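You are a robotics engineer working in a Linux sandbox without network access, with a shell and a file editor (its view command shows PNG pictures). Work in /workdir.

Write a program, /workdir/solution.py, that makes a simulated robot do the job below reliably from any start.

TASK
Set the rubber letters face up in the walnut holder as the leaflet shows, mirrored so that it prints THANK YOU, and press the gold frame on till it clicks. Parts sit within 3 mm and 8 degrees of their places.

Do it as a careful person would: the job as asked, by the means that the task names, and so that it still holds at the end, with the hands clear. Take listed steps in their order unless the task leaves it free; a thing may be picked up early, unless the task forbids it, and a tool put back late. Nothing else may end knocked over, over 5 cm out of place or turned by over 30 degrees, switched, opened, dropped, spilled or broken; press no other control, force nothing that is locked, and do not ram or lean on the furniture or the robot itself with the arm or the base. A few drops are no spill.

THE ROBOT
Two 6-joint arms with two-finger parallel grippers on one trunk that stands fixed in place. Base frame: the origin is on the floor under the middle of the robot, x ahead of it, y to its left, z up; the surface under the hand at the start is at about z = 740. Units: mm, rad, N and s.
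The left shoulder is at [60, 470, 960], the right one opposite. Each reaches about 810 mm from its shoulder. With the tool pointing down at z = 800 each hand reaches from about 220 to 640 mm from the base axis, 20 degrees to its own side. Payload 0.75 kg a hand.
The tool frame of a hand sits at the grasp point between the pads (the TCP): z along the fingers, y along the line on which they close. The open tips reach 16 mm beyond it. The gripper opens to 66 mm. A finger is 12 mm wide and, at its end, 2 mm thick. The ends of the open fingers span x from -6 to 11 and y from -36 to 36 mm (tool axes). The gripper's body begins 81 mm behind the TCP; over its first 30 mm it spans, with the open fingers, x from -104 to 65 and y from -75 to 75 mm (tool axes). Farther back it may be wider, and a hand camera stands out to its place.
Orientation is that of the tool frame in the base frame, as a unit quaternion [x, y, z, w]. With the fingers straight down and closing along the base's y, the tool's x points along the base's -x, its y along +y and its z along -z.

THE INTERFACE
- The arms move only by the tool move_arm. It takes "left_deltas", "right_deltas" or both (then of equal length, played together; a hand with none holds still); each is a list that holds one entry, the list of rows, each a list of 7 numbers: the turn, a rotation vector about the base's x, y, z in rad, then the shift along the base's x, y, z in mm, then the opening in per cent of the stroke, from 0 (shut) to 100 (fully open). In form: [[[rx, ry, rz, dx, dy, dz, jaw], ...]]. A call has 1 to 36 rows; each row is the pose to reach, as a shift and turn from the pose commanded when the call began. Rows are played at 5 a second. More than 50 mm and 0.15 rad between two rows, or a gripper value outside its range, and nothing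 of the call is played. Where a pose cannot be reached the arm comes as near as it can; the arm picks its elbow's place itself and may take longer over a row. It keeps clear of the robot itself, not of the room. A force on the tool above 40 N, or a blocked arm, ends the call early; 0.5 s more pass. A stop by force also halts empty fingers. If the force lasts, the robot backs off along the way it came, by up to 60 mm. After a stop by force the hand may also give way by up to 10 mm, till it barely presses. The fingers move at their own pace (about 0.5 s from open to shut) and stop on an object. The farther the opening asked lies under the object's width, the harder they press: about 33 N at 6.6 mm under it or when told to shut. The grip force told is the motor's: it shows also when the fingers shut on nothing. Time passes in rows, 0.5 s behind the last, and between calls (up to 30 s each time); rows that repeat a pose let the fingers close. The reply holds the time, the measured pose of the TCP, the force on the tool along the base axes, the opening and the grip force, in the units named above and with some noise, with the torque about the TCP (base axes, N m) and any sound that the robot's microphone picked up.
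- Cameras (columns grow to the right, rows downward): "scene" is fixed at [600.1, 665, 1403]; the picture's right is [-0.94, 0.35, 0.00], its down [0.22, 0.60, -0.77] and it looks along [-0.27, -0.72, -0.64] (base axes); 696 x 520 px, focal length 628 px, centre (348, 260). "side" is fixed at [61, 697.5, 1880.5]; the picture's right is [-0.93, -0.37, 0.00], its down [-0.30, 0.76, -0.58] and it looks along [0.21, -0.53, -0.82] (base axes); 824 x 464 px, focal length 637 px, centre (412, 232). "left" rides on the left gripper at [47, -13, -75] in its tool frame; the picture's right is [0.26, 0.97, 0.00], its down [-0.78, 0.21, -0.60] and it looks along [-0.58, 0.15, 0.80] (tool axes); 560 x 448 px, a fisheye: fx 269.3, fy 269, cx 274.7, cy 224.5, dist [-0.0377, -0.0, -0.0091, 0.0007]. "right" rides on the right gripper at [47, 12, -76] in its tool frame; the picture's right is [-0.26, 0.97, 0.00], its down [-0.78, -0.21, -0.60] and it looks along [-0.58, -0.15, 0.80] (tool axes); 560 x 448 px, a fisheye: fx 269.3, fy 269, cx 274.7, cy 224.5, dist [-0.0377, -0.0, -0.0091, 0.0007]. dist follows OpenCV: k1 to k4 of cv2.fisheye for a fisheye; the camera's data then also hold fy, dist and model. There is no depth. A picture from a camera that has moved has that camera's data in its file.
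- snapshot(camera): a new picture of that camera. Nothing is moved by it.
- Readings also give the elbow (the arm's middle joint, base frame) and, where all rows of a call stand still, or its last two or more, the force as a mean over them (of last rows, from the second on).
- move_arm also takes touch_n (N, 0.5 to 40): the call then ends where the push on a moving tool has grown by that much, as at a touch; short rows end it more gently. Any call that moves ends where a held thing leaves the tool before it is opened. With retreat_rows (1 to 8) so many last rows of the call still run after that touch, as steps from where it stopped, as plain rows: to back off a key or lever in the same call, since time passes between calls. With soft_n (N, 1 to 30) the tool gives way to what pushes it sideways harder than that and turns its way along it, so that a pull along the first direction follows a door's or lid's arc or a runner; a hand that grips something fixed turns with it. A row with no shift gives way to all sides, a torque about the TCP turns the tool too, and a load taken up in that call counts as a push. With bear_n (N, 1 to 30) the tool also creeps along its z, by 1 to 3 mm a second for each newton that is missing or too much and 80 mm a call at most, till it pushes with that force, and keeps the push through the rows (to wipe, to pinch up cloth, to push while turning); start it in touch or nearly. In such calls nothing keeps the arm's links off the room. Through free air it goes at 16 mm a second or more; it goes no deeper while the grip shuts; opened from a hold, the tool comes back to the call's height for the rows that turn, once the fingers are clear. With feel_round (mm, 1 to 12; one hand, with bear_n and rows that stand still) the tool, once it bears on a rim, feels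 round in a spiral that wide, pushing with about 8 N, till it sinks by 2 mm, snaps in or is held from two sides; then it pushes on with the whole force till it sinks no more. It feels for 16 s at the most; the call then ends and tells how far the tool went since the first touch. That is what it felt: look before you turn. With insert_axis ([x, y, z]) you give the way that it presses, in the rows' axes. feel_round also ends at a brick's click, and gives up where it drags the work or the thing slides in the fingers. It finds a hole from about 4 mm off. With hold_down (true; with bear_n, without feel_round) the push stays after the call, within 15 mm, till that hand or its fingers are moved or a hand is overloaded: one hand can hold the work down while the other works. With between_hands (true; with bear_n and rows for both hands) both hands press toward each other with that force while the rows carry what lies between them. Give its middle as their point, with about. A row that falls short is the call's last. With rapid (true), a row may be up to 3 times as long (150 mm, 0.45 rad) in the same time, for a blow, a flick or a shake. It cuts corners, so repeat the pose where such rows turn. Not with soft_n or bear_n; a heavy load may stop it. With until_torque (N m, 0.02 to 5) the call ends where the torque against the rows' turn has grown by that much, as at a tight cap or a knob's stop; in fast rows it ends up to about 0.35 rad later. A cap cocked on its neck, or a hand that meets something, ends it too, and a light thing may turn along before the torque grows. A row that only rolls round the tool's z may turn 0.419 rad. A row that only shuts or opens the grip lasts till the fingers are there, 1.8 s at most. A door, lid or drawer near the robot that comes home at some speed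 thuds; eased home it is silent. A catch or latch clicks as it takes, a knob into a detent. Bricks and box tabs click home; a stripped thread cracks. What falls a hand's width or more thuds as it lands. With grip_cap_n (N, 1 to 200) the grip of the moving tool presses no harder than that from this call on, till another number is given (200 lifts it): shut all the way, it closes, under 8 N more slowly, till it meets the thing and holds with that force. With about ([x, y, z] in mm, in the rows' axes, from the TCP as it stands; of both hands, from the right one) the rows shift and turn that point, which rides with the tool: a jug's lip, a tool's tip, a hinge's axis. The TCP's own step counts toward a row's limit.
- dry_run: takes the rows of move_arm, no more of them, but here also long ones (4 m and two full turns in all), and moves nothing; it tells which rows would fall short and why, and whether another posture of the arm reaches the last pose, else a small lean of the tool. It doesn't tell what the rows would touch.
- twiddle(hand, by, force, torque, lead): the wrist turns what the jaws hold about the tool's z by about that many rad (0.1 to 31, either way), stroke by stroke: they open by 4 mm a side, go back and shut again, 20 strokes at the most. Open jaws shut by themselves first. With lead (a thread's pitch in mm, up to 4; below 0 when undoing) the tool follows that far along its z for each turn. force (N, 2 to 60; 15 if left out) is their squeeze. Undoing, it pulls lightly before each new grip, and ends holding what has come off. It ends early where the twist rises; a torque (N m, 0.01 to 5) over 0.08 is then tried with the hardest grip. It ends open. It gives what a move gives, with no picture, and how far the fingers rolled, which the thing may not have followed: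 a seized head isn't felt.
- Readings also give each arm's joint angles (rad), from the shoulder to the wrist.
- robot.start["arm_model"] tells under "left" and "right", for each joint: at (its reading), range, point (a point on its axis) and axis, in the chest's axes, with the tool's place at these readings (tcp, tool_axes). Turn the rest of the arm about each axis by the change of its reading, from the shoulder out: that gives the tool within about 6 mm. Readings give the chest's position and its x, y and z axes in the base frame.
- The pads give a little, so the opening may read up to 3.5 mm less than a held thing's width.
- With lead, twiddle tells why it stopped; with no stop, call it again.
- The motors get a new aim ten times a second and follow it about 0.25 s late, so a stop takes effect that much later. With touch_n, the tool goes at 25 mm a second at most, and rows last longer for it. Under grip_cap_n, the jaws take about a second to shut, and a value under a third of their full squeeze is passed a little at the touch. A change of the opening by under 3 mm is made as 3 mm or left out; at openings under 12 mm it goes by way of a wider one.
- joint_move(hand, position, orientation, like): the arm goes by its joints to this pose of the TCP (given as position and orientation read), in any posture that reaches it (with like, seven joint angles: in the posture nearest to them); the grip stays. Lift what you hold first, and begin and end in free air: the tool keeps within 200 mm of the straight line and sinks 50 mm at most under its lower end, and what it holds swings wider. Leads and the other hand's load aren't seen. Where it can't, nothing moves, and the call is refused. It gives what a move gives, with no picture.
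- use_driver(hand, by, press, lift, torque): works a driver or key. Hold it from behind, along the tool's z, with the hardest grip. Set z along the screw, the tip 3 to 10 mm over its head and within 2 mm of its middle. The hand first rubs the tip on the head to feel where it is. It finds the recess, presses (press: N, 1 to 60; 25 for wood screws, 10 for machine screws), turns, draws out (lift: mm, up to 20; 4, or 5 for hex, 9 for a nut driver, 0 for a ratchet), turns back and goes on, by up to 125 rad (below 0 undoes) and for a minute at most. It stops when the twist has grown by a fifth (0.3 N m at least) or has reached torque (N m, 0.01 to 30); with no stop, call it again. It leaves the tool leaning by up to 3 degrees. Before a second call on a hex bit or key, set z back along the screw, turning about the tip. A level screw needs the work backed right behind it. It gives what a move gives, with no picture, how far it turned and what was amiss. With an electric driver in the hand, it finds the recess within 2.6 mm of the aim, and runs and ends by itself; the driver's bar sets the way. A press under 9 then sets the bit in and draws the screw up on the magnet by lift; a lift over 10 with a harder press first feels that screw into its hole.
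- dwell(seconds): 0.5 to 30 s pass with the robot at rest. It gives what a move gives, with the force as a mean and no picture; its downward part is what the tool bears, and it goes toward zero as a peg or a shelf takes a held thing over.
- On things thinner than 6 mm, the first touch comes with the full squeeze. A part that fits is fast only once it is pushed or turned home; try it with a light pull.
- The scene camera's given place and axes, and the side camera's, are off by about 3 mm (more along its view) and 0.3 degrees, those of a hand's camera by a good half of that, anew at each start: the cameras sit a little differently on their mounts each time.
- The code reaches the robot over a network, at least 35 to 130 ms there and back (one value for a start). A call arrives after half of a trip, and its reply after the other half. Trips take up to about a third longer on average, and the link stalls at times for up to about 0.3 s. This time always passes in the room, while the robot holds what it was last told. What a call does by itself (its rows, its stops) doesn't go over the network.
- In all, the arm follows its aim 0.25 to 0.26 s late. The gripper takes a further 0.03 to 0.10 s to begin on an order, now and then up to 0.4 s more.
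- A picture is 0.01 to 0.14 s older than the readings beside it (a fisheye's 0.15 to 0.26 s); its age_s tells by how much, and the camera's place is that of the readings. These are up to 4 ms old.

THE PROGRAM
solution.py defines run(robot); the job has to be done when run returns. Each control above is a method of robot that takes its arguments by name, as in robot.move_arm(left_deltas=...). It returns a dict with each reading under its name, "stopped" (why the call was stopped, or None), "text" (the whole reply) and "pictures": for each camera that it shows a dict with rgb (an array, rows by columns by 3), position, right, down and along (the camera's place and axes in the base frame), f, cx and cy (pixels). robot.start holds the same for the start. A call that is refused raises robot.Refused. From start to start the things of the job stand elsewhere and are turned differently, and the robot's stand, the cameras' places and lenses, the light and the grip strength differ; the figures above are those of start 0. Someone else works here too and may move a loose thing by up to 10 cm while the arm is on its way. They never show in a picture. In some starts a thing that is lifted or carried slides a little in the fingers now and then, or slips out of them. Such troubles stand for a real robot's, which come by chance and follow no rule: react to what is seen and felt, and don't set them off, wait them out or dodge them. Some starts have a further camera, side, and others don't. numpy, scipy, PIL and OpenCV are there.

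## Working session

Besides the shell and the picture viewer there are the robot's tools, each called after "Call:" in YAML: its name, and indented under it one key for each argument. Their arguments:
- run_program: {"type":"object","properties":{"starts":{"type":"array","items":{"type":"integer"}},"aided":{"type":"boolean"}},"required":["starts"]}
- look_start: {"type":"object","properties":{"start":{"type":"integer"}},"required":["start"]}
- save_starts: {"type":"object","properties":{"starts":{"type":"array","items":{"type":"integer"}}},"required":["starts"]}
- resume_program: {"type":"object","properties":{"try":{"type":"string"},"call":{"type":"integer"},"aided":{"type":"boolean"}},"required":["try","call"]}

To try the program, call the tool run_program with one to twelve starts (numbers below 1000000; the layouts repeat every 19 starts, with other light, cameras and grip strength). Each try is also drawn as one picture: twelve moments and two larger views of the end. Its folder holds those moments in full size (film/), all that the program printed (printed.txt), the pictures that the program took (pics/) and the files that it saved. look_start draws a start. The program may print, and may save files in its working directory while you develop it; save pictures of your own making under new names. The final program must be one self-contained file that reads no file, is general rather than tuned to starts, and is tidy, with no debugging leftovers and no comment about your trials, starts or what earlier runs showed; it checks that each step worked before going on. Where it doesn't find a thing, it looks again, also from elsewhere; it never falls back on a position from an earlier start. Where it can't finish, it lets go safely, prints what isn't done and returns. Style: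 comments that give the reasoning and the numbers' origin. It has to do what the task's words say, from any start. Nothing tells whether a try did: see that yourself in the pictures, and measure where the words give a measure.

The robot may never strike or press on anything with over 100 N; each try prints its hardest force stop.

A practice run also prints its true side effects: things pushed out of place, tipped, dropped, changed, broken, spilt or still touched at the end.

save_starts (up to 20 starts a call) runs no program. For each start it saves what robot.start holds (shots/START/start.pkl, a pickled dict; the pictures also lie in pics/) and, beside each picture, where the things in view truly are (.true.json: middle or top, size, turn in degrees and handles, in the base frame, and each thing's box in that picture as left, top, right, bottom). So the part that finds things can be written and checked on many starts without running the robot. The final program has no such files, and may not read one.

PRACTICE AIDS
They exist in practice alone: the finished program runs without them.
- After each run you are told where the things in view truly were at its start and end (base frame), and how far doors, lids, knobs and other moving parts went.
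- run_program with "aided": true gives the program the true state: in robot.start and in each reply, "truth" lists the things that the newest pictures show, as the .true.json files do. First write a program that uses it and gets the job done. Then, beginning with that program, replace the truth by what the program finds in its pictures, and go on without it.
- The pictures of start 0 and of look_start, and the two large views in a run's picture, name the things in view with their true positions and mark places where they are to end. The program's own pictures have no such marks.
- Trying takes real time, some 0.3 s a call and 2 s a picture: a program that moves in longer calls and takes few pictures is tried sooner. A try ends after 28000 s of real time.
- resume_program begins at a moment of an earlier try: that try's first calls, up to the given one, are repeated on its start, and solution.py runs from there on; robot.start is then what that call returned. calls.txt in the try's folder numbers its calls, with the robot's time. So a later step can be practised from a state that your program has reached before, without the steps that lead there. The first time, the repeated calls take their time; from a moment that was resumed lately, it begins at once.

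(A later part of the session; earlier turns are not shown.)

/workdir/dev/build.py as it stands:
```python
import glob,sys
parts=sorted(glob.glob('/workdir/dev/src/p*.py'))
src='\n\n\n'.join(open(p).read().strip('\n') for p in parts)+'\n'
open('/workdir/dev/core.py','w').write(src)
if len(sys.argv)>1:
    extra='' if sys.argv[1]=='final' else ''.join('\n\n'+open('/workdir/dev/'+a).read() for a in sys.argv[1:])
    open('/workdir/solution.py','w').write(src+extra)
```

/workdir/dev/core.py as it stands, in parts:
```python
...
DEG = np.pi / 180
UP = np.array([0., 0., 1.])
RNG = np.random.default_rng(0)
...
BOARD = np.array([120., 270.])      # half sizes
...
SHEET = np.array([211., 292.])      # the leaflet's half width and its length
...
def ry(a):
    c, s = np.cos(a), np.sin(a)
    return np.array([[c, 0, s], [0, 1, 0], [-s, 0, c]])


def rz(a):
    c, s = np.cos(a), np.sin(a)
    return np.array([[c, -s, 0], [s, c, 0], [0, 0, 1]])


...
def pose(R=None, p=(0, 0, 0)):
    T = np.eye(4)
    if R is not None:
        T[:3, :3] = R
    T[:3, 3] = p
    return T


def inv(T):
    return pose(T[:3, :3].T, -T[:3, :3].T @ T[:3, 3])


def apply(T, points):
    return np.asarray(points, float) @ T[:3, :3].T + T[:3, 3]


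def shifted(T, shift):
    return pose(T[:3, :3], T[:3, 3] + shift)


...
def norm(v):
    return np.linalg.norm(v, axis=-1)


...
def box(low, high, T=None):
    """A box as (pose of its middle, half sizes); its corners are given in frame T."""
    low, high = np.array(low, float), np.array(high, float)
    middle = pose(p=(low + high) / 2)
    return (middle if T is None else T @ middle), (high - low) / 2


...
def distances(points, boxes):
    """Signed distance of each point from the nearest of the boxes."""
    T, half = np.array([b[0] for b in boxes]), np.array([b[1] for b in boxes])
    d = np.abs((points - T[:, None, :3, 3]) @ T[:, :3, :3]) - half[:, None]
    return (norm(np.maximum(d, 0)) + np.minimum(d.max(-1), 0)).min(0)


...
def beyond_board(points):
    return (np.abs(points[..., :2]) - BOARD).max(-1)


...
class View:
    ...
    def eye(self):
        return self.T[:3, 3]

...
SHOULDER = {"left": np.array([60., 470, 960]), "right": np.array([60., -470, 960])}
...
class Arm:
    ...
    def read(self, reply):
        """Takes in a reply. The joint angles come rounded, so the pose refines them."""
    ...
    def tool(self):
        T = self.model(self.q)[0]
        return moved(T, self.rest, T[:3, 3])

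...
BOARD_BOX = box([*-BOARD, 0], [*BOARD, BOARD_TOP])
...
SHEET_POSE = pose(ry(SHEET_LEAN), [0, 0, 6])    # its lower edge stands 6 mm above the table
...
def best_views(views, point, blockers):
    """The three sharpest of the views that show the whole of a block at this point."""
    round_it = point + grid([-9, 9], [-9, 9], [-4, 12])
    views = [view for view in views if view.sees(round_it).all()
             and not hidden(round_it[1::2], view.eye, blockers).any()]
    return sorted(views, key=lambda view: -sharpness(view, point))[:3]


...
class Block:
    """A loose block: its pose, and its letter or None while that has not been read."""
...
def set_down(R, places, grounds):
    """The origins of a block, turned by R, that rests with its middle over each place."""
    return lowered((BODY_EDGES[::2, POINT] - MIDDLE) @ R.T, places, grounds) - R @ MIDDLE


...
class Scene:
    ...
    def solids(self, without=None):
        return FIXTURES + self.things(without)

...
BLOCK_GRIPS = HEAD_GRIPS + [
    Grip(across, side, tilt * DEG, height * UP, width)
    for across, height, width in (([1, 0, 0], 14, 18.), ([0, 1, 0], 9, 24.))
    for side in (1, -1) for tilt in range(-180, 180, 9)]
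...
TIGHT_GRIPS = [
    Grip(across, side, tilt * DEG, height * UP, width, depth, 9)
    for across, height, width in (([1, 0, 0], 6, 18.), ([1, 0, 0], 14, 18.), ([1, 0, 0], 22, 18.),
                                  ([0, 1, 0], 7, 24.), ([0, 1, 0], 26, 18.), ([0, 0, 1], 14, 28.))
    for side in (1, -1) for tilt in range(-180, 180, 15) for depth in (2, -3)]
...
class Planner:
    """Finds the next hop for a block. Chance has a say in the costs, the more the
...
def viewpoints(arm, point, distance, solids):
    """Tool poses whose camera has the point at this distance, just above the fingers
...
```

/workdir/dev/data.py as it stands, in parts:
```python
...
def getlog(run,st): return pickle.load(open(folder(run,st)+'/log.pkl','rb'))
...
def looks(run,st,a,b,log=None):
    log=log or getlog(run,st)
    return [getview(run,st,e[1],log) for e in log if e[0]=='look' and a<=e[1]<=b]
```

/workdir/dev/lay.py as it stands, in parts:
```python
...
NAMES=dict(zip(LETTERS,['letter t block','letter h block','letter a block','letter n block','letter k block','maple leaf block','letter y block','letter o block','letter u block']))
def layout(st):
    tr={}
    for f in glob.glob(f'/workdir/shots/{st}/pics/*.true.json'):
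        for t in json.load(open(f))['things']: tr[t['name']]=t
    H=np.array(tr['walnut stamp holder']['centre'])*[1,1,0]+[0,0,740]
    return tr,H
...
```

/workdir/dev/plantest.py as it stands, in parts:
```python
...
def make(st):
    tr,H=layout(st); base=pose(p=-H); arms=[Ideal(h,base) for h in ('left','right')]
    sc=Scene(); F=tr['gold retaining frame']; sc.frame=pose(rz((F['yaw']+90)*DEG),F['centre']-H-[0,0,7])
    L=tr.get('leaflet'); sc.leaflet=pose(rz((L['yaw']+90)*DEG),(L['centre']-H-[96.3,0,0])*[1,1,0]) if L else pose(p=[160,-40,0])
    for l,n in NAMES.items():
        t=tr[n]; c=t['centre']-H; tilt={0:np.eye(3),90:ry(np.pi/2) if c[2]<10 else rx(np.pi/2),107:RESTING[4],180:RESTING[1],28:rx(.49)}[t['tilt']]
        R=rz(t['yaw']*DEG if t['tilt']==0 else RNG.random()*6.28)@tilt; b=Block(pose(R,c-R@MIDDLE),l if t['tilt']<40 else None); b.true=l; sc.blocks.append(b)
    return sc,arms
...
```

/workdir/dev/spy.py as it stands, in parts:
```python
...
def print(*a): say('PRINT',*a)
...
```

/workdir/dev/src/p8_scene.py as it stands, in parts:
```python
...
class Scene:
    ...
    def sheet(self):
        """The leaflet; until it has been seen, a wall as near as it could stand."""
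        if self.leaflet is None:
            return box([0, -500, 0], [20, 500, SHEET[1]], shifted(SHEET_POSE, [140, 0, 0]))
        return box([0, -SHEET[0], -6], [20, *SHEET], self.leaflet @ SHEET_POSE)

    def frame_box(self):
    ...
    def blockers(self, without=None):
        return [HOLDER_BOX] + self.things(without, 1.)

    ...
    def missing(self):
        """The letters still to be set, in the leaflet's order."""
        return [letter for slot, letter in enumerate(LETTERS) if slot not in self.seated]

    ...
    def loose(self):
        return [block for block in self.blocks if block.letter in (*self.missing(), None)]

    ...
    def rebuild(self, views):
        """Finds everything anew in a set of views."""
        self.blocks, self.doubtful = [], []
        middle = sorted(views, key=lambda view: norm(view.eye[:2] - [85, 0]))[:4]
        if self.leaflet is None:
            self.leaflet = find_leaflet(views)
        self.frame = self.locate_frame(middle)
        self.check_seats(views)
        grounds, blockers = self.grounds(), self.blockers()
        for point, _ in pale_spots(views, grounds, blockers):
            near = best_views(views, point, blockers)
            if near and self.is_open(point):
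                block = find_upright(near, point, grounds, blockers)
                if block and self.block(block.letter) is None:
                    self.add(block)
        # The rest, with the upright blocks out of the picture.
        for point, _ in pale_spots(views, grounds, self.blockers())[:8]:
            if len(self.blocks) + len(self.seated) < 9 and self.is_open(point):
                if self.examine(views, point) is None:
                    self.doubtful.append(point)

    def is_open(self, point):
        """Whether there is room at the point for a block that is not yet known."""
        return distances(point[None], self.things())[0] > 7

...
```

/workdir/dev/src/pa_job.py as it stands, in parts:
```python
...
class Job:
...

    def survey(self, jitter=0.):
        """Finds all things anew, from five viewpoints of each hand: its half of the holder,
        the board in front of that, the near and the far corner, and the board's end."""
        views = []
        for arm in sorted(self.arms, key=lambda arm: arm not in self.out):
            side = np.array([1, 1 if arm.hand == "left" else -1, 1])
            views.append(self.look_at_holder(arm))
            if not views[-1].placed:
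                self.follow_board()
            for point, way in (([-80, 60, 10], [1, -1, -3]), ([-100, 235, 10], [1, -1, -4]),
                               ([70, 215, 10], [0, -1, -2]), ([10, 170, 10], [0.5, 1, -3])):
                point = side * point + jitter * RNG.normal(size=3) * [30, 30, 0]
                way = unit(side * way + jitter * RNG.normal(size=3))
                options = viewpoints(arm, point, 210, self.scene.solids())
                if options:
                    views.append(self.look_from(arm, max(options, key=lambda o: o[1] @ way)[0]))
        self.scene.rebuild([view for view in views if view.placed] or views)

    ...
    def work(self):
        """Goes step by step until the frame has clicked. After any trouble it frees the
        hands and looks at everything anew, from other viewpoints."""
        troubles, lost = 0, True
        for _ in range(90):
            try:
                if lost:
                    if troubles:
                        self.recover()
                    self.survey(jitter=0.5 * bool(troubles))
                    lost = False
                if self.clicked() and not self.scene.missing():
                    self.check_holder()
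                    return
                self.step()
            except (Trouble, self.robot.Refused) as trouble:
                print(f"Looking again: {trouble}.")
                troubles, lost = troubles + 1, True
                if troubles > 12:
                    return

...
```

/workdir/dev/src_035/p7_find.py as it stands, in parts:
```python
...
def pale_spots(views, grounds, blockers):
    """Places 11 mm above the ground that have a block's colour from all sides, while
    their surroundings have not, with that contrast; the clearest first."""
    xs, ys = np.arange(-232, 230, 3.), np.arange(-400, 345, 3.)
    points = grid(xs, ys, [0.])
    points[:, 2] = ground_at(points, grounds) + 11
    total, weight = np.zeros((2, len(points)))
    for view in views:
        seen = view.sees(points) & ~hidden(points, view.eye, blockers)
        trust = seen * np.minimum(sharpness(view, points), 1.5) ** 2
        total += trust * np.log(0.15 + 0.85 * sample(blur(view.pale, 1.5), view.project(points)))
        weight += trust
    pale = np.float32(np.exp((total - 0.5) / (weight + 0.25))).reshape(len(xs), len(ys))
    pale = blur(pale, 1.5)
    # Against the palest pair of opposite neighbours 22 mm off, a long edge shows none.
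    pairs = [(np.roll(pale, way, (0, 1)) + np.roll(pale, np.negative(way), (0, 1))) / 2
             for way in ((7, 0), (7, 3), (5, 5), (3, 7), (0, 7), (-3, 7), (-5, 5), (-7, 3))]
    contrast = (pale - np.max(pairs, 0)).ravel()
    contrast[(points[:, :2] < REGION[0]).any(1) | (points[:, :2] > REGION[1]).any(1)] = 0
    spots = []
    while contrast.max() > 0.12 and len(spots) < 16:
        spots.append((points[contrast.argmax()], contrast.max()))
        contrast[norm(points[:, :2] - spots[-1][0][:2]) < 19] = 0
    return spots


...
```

View /tmp/t.png

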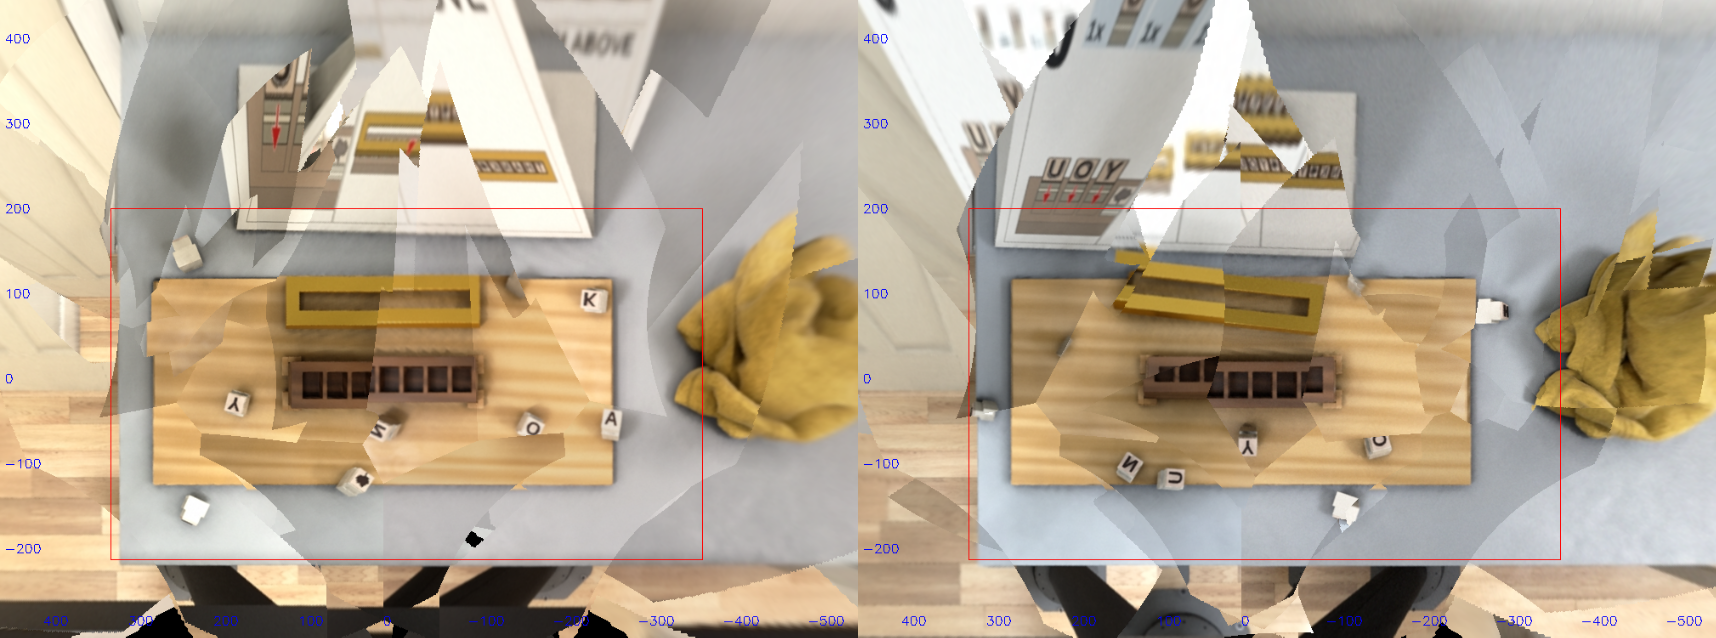

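```bash
cd /workdir/dev; OMP_NUM_THREADS=1 timeout 570 python3 bench.py 2>&1 | tail -12; python3 - <<'E'
from lay import *
P=[]
for st in range(19):
    tr,H=layout(st)
    P+=[tr[n]['centre']-H for n in NAMES.values() if n in tr]
P=np.array(P); print(P.min(0),P.max(0))
E
grep -n "sheet()" src/*.py; sed -n 1,12p src/p7_find.py
```

```text
true [0.87 0.94 0.95 0.97 1.02 1.02 1.06 1.07 1.07 1.07 1.07 1.07 1.08 1.09] 1.1568747167161106 
near [] 
false [] 0 cpu 24
[-159. -316.    9.] [146. 307.  24.]
src/p8_scene.py:53:        boxes = [self.sheet()]
# ---------------------------------------------------------------- finding blocks

REGION = np.array([[-208, -376], [205, 320]])   # the free table round the board


def sharpness(view, points):
    """Pixels per mm at the points."""
    return view.lens.f[0] / norm(points - view.eye)


def pale_spots(views, grounds, blockers):
    """Places 11 mm above the ground that have a block's colour from all sides, while
```

```bash
cd /workdir/dev; python3 - <<'E'
def sub(path, old, new, count=1):
    s=open(path).read(); assert s.count(old)==count,(path,old,s.count(old)); open(path,'w').write(s.replace(old,new))
sub('src/p7_find.py','''REGION = np.array([[-208, -376], [205, 320]])   # the free table round the board
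''','''# The blocks lie within 50 mm of the board and may be moved by 100 mm more, but toward
# the robot and on the left the table ends sooner.
REGION = np.array([[-208, -BOARD[1] - 150], [BOARD[0] + 150, 320]])
''')
sub('src/p7_find.py','''    xs, ys = np.arange(-232, 230, 3.), np.arange(-400, 345, 3.)
''','''    xs, ys = (np.arange(low - 24, high + 25, 3.) for low, high in REGION.T)
''')
sub('src/p8_scene.py','''        """The leaflet; until it has been seen, a wall as near as it could stand."""
        if self.leaflet is None:
            return box([0, -500, 0], [20, 500, SHEET[1]], shifted(SHEET_POSE, [140, 0, 0]))
        return box([0, -SHEET[0], -6], [20, *SHEET], self.leaflet @ SHEET_POSE)
''','''        """The leaflet and the plate that it stands on; until it has been seen, a wall as
        near as it could stand."""
        if self.leaflet is None:
            return [box([0, -500, 0], [20, 500, SHEET[1]], shifted(SHEET_POSE, [140, 0, 0]))]
        return [box([0, -SHEET[0], -6], [20, *SHEET], self.leaflet @ SHEET_POSE),
                box([0, -SHEET[0], 0], [190, SHEET[0], 6], self.leaflet)]
''')
sub('src/p8_scene.py','boxes = [self.sheet()]','boxes = self.sheet()')
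sub('src/p8_scene.py','''        for point, _ in pale_spots(views, grounds, self.blockers())[:8]:
''','''        spots = pale_spots(views, grounds, self.blockers())
        for point in [point for point, _ in spots if self.is_open(point)][:8]:
''')
sub('src/pa_job.py','''    def survey(self, jitter=0.):
        """Finds all things anew, from five viewpoints of each hand: its half of the holder,
        the board in front of that, the near and the far corner, and the board's end."""
        views = []
''','''    def survey(self, again):
        """Finds all things anew, from five viewpoints of each hand: its half of the holder,
        the board in front of that, the near and the far corner, and the board's end. Looking
        again, it shifts them; with a letter lost, it adds the table behind and beyond."""
        sights = [([-80, 60, 10], [1, -1, -3]), ([-100, 235, 10], [1, -1, -4]),
                  ([70, 215, 10], [0, -1, -2]), ([10, 170, 10], [0.5, 1, -3])]
        if again and len(self.scene.loose()) < len(self.scene.missing()):
            sights += [([200, 270, 10], [1, 0, -2]), ([-40, 340, 10], [0, 1, -4])]
        views, jitter = [], 0.5 * again
''')
sub('src/pa_job.py','''            for point, way in (([-80, 60, 10], [1, -1, -3]), ([-100, 235, 10], [1, -1, -4]),
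                               ([70, 215, 10], [0, -1, -2]), ([10, 170, 10], [0.5, 1, -3])):
''','''            for point, way in sights:
''')
sub('src/pa_job.py','self.survey(jitter=0.5 * bool(troubles))','self.survey(again=troubles > 0)')
E
python3 build.py; OMP_NUM_THREADS=1 timeout 570 python3 bench.py 2>&1 | tail -12
```

```text
true [0.87 0.91 0.94 0.97 1.   1.02 1.02 1.06 1.07 1.07 1.07 1.07 1.08 1.08] 1.1495927604879481 
near [] 
false [] 0 cpu 25
```

```bash
cd /workdir/dev; cat > z5.py <<'E'
from plantest import *
import copy
from multiprocessing import Pool
log=getlog('036',286); real={h:[v for v in looks('036',286,8,29,log) if v.hand==h][1] for h in ('left','right')}
class Sim(Job):
    def __init__(s,st):
        s.scene,s.arms=make(st); s.out=set()
        for a in s.arms: r=real[a.hand]; a.mount=inv(r.tool)@r.T
    def look_from(s,arm,tool):
        v=copy.copy(real[arm.hand]); v.T=tool@arm.mount; v.placed=True; return v
def one(st):
    j=Sim(st); sc=j.scene; starts=[b.middle for b in sc.blocks]; sc.blocks=[]; got=[]
    sc.rebuild=lambda V:got.append(V)
    for k in range(3): j.survey(True)
    out=[]; n=0
    for c in starts:
        for a in range(0,360,45):
            for r in (100,):
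                p=c+r*np.array([np.cos(a*DEG),np.sin(a*DEG),0]); 
                if p[0]<-200 or p[1]>298 or -8<beyond_board(p)<16 or beyond_board(p)<0: continue
                p[2]=10
                if distances(p[None]+6*UP,sc.solids()[1:])[0]<18: continue
                if sc.leaflet is not None:
                    l=apply(inv(sc.leaflet),p)
                    if l[0]>-18 and abs(l[1])<229: continue
                n+=1
                seen=[len(best_views(V,p,sc.blockers())) for V in got]
                arm=min(j.arms,key=lambda arm:norm(apply(arm.base,SHOULDER[arm.hand])-p))
                vp=len(viewpoints(arm,p,150,sc.solids()))
                hops=''
                for tilt,l in ((np.eye(3),'T'),(ry(np.pi/2),None)):
                    R=rz(RNG.random()*6.28)@tilt; b=Block(pose(R,set_down(R,p[None],[BOARD_BOX])[0]),l); sc.blocks=[b]
                    hops+='E' if Planner(sc,j.arms,b,BLOCK_GRIPS).holds else 't' if Planner(sc,j.arms,b,TIGHT_GRIPS).holds else '-'
                    sc.blocks=[]
                if min(seen)==0 or vp==0 or '-' in hops: out.append(f"  {p[:2].round()} base {apply(inv(j.arms[0].base),p)[:2].round()} seen {seen} viewpoints {vp} grips {hops}")
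    return f'L{st}: {n} places, views {[len(V) for V in got]}\n'+'\n'.join(out)
with Pool(2) as p:
    for r in p.imap(one,range(19)): print(r.rstrip(),flush=True)
E
OMP_NUM_THREADS=1 OPENBLAS_NUM_THREADS=1 timeout 570 python3 z5.py
```

```text
L0: 16 places, views [14, 14, 14]
  [-152. -372.] base [ 268. -337.] seen [2, 3, 2] viewpoints 24 grips t-
L1: 13 places, views [14, 14, 14]
  [-190.  117.] base [230.  52.] seen [2, 2, 0] viewpoints 25 grips EE
L2: 14 places, views [14, 14, 14]
L3: 17 places, views [14, 14, 14]
  [-183.  123.] base [237. 158.] seen [0, 2, 1] viewpoints 35 grips EE
L4: 13 places, views [14, 14, 14]
  [-184.  111.] base [236.  46.] seen [2, 3, 0] viewpoints 28 grips EE
  [-193. -134.] base [ 227. -199.] seen [1, 0, 1] viewpoints 21 grips Et
L5: 10 places, views [14, 14, 14]
  [216. 246.] base [636. 131.] seen [3, 3, 3] viewpoints 4 grips -E
L6: 20 places, views [14, 14, 14]
L7: 17 places, views [14, 14, 14]
  [-183. -256.] base [ 187. -221.] seen [3, 2, 3] viewpoints 0 grips --
  [-154. -327.] base [ 216. -292.] seen [3, 3, 2] viewpoints 9 grips E-
  [-172.  196.] base [198. 231.] seen [3, 3, 2] viewpoints 6 grips --
  [-179.  114.] base [191. 149.] seen [0, 2, 1] viewpoints 3 grips --
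L8: 12 places, views [14, 14, 14]
L9: 21 places, views [14, 14, 14]
  [-185. -277.] base [ 235. -342.] seen [0, 2, 2] viewpoints 22 grips Et
L10: 18 places, views [14, 14, 14]
L11: 17 places, views [14, 14, 14]
  [-162.  209.] base [208. 244.] seen [2, 2, 3] viewpoints 11 grips --
  [-191.  138.] base [179. 173.] seen [1, 2, 2] viewpoints 0 grips --
  [-162.   67.] base [208. 102.] seen [2, 3, 3] viewpoints 12 grips t-
  [-194.  242.] base [176. 277.] seen [2, 0, 3] viewpoints 0 grips --
  [-165.  171.] base [205. 206.] seen [1, 3, 1] viewpoints 9 grips -E
  [-192. -197.] base [ 178. -162.] seen [2, 0, 3] viewpoints 0 grips --
  [-163. -268.] base [ 207. -233.] seen [3, 2, 3] viewpoints 10 grips -E
  [-178.  -20.] base [192.  15.] seen [3, 3, 2] viewpoints 3 grips --
L12: 14 places, views [14, 14, 14]
  [215. 204.] base [635. 139.] seen [3, 3, 0] viewpoints 4 grips EE
L13: 15 places, views [14, 14, 14]
L14: 15 places, views [14, 14, 14]
  [-189. -365.] base [ 231. -330.] seen [2, 2, 2] viewpoints 17 grips E-
L15: 9 places, views [14, 14, 14]
L16: 14 places, views [14, 14, 14]
L17: 16 places, views [14, 14, 14]
  [ 180. -306.] base [ 650. -321.] seen [3, 3, 3] viewpoints 6 grips E-
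  [218. 237.] base [688. 222.] seen [3, 3, 3] viewpoints 4 grips -t
  [-199. -136.] base [ 271. -151.] seen [0, 2, 3] viewpoints 51 grips EE
L18: 17 places, views [14, 14, 14]
  [-198.  195.] base [272.  80.] seen [2, 0, 2] viewpoints 52 grips EE
  [211. 221.] base [681. 106.] seen [3, 3, 3] viewpoints 0 grips --
  [-186.  247.] base [284. 132.] seen [0, 1, 2] viewpoints 53 grips EE
```

```bash
cd /workdir/dev && python3 build.py final && wc /workdir/solution.py && awk 'length>100' /workdir/solution.py | head; diff /workdir/solution.py solution_037.py; cp /workdir/solution.py solution_038.py; ls /workdir /workdir/tries 2>/dev/null | tail -40
```

```text
  2384  14840 112672 /workdir/solution.py
1186,1188c1186
< # The blocks lie within 50 mm of the board and may be moved by 100 mm more, but toward
< # the robot and on the left the table ends sooner.
< REGION = np.array([[-208, -BOARD[1] - 150], [BOARD[0] + 150, 320]])
---
> REGION = np.array([[-208, -376], [205, 320]])   # the free table round the board
1199c1197
<     xs, ys = (np.arange(low - 24, high + 25, 3.) for low, high in REGION.T)
---
>     xs, ys = np.arange(-232, 230, 3.), np.arange(-400, 345, 3.)
1449,1450c1447
<         """The leaflet and the plate that it stands on; until it has been seen, a wall as
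<         near as it could stand."""
---
>         """The leaflet; until it has been seen, a wall as near as it could stand."""
1452,1454c1449,1450
<             return [box([0, -500, 0], [20, 500, SHEET[1]], shifted(SHEET_POSE, [140, 0, 0]))]
<         return [box([0, -SHEET[0], -6], [20, *SHEET], self.leaflet @ SHEET_POSE),
<                 box([0, -SHEET[0], 0], [190, SHEET[0], 6], self.leaflet)]
---
>             return box([0, -500, 0], [20, 500, SHEET[1]], shifted(SHEET_POSE, [140, 0, 0]))
>         return box([0, -SHEET[0], -6], [20, *SHEET], self.leaflet @ SHEET_POSE)
1464c1460
<         boxes = self.sheet()
---
>         boxes = [self.sheet()]
1582,1583c1578
<         spots = pale_spots(views, grounds, self.blockers())
<         for point in [point for point, _ in spots if self.is_open(point)][:8]:
---
>         for point, _ in pale_spots(views, grounds, self.blockers())[:8]:
1983c1978
<     def survey(self, again):
---
>     def survey(self, jitter=0.):
1985,1991c1980,1981
<         the board in front of that, the near and the far corner, and the board's end. Looking
<         again, it shifts them; with a letter lost, it adds the table behind and beyond."""
<         sights = [([-80, 60, 10], [1, -1, -3]), ([-100, 235, 10], [1, -1, -4]),
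<                   ([70, 215, 10], [0, -1, -2]), ([10, 170, 10], [0.5, 1, -3])]
<         if again and len(self.scene.loose()) < len(self.scene.missing()):
<             sights += [([200, 270, 10], [1, 0, -2]), ([-40, 340, 10], [0, 1, -4])]
<         views, jitter = [], 0.5 * again
---
>         the board in front of that, the near and the far corner, and the board's end."""
>         views = []
1997c1987,1988
<             for point, way in sights:
---
>             for point, way in (([-80, 60, 10], [1, -1, -3]), ([-100, 235, 10], [1, -1, -4]),
>                                ([70, 215, 10], [0, -1, -2]), ([10, 170, 10], [0.5, 1, -3])):
2346c2337
<                     self.survey(again=troubles > 0)
---
>                     self.survey(jitter=0.5 * bool(troubles))
/workdir:
__pycache__
dev
pics
runs
shots
solution.py
start0
```

```bash
cd /workdir; ls runs | tail -15; sed -n '235,300p' runs/037_start305/calls.txt | cut -c1-150; cat runs/037_start305/printed.txt
```

```text
036_start299
036_start301
036_start303
037_start304
037_start305
037_start306
037_start307
037_start308
037_start309
037_start310
037_start311
037_start312
037_start313
037_start314
037_start315
235 479.2 s snapshot
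236 482.1 s move_arm
237 482.2 s snapshot
238 485.5 s move_arm
239 485.6 s snapshot
240 490.3 s move_arm
241 490.4 s snapshot
242 497.9 s move_arm
243 498.9 s move_arm
244 499.0 s snapshot
245 502.8 s move_arm
246 503.9 s move_arm
247 508.5 s move_arm
248 508.6 s snapshot
249 510.7 s move_arm
250 510.8 s snapshot
251 514.5 s move_arm
252 514.6 s snapshot
253 517.9 s move_arm
254 518.0 s snapshot
255 524.2 s move_arm
256 524.4 s snapshot
257 529.1 s move_arm
258 534.4 s move_arm
259 534.5 s snapshot
260 541.6 s move_arm
261 541.7 s snapshot
262 544.9 s move_arm
263 545.0 s snapshot
264 549.3 s move_arm
265 549.4 s snapshot
266 556.5 s move_arm
267 556.6 s snapshot
268 561.1 s move_arm
269 562.1 s move_arm
270 565.8 s move_arm
271 566.1 s snapshot
272 569.6 s move_arm
273 569.7 s snapshot
274 572.6 s move_arm
275 572.8 s snapshot
276 575.6 s move_arm
277 575.7 s snapshot
278 580.7 s move_arm
279 580.8 s snapshot
280 585.2 s move_arm
281 590.1 s move_arm
282 590.2 s snapshot
283 593.1 s move_arm
284 593.2 s snapshot
285 596.7 s move_arm
286 596.8 s snapshot
287 600.1 s move_arm
288 600.3 s snapshot
289 604.0 s move_arm
290 604.2 s snapshot
291 625.1 s move_arm
292 627.3 s move_arm
293 627.4 s snapshot
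294 630.7 s move_arm
295 630.8 s snapshot
296 637.7 s move_arm
297 641.0 s move_arm
298 641.1 s snapshot
299 649.5 s move_arm
300 649.6 s snapshot
Looking again: U does not show.
Looking again: U does not show.
Looking again: U does not show.
Looking again: U does not show.
Looking again: U does not show.
Looking again: U does not show.
Looking again: U does not show.
Looking again: U does not show.
Looking again: U does not show.
Looking again: U does not show.
Looking again: U does not show.
Looking again: U does not show.
Looking again: U does not show.
Not done: set the U; put the frame on; press the frame till it clicks.
```

Call:
resume_program:
  try: "037_start305"
  call: 256

```text
start 305: the program ran to its end; ended at 921 s after 174 calls; force stops 0; side effects: none; picture: runs/038_start305/film.png
truly, at the start (base frame, mm): letter t block middle [270.0, 161.0, 749.0], turned 48.0 degrees; letter h block middle [526.0, -220.0, 764.0], turned 146.0 degrees; letter a block middle [362.0, -334.0, 764.0], turned -99.0 degrees; letter n block middle [371.0, -76.0, 764.0], turned 154.0 degrees; letter k block middle [515.0, -321.0, 764.0], turned 84.0 degrees; maple leaf block middle [301.0, -19.0, 764.0], turned 56.0 degrees; letter y block middle [397.0, 100.0, 764.0], turned 75.0 degrees; letter o block middle [373.0, -232.0, 764.0], turned -117.0 degrees; letter u block middle [566.0, 162.0, 749.0], turned 63.0 degrees; gold retaining frame middle [505.0, -65.0, 757.0], turned -90.0 degrees; walnut stamp holder middle [420.0, -65.0, 765.0], turned -90.0 degrees; letter stamp board middle [420.0, -65.0, 749.0], turned -90.0 degrees; leaflet middle [688.0, -103.0, 873.0], turned -91.0 degrees; leaf-stamped t-shirt middle [448.0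, -506.0, 770.0], its own corners (two of the hem, then the upper outer ends) [[467.0, -458.0, 742.0], [462.0, -523.0, 741.0], [465.0, -590.0, 741.0], [409.0, -444.0, 741.0]], the middle of its top edge [437.0, -559.0, 767.0], 21% lying open
truly, at the end (base frame, mm): letter t block middle [419.0, -158.0, 782.0], turned -90.0 degrees; letter h block middle [419.0, -135.0, 782.0], turned -90.0 degrees; letter a block middle [419.0, -112.0, 782.0], turned -90.0 degrees; letter n block middle [419.0, -89.0, 782.0], turned -90.0 degrees; letter k block middle [419.0, -66.0, 782.0], turned -90.0 degrees; maple leaf block middle [419.0, -43.0, 782.0], turned -90.0 degrees; letter y block middle [419.0, -19.0, 782.0], turned -90.0 degrees; letter o block middle [419.0, 4.0, 782.0], turned 90.0 degrees; letter u block middle [419.0, 26.0, 782.0], turned -90.0 degrees; gold retaining frame middle [419.0, -65.0, 780.0], turned -90.0 degrees; leaf-stamped t-shirt middle [448.0, -506.0, 770.0], its own corners (two of the hem, then the upper outer ends) [[467.0, -458.0, 742.0], [462.0, -523.0, 741.0], [465.0, -590.0, 741.0], [409.0, -444.0, 741.0]], the middle of its top edge [437.0, -559.0, 767.0], 21% lying open; walnut stamp holder middle [419.0, -65.0, 765.0], turned -90.0 degrees; letter stamp board middle [420.0, -65.0, 749.0], turned -90.0 degrees
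truly, parts that move: door lever turns from 0 (shut) to 40 (open) degrees: -0 at the start, -0 to -0 on the way, -0 at the end
Looking again: what was held does not show in the hand.
The stamp is set and closed.
```

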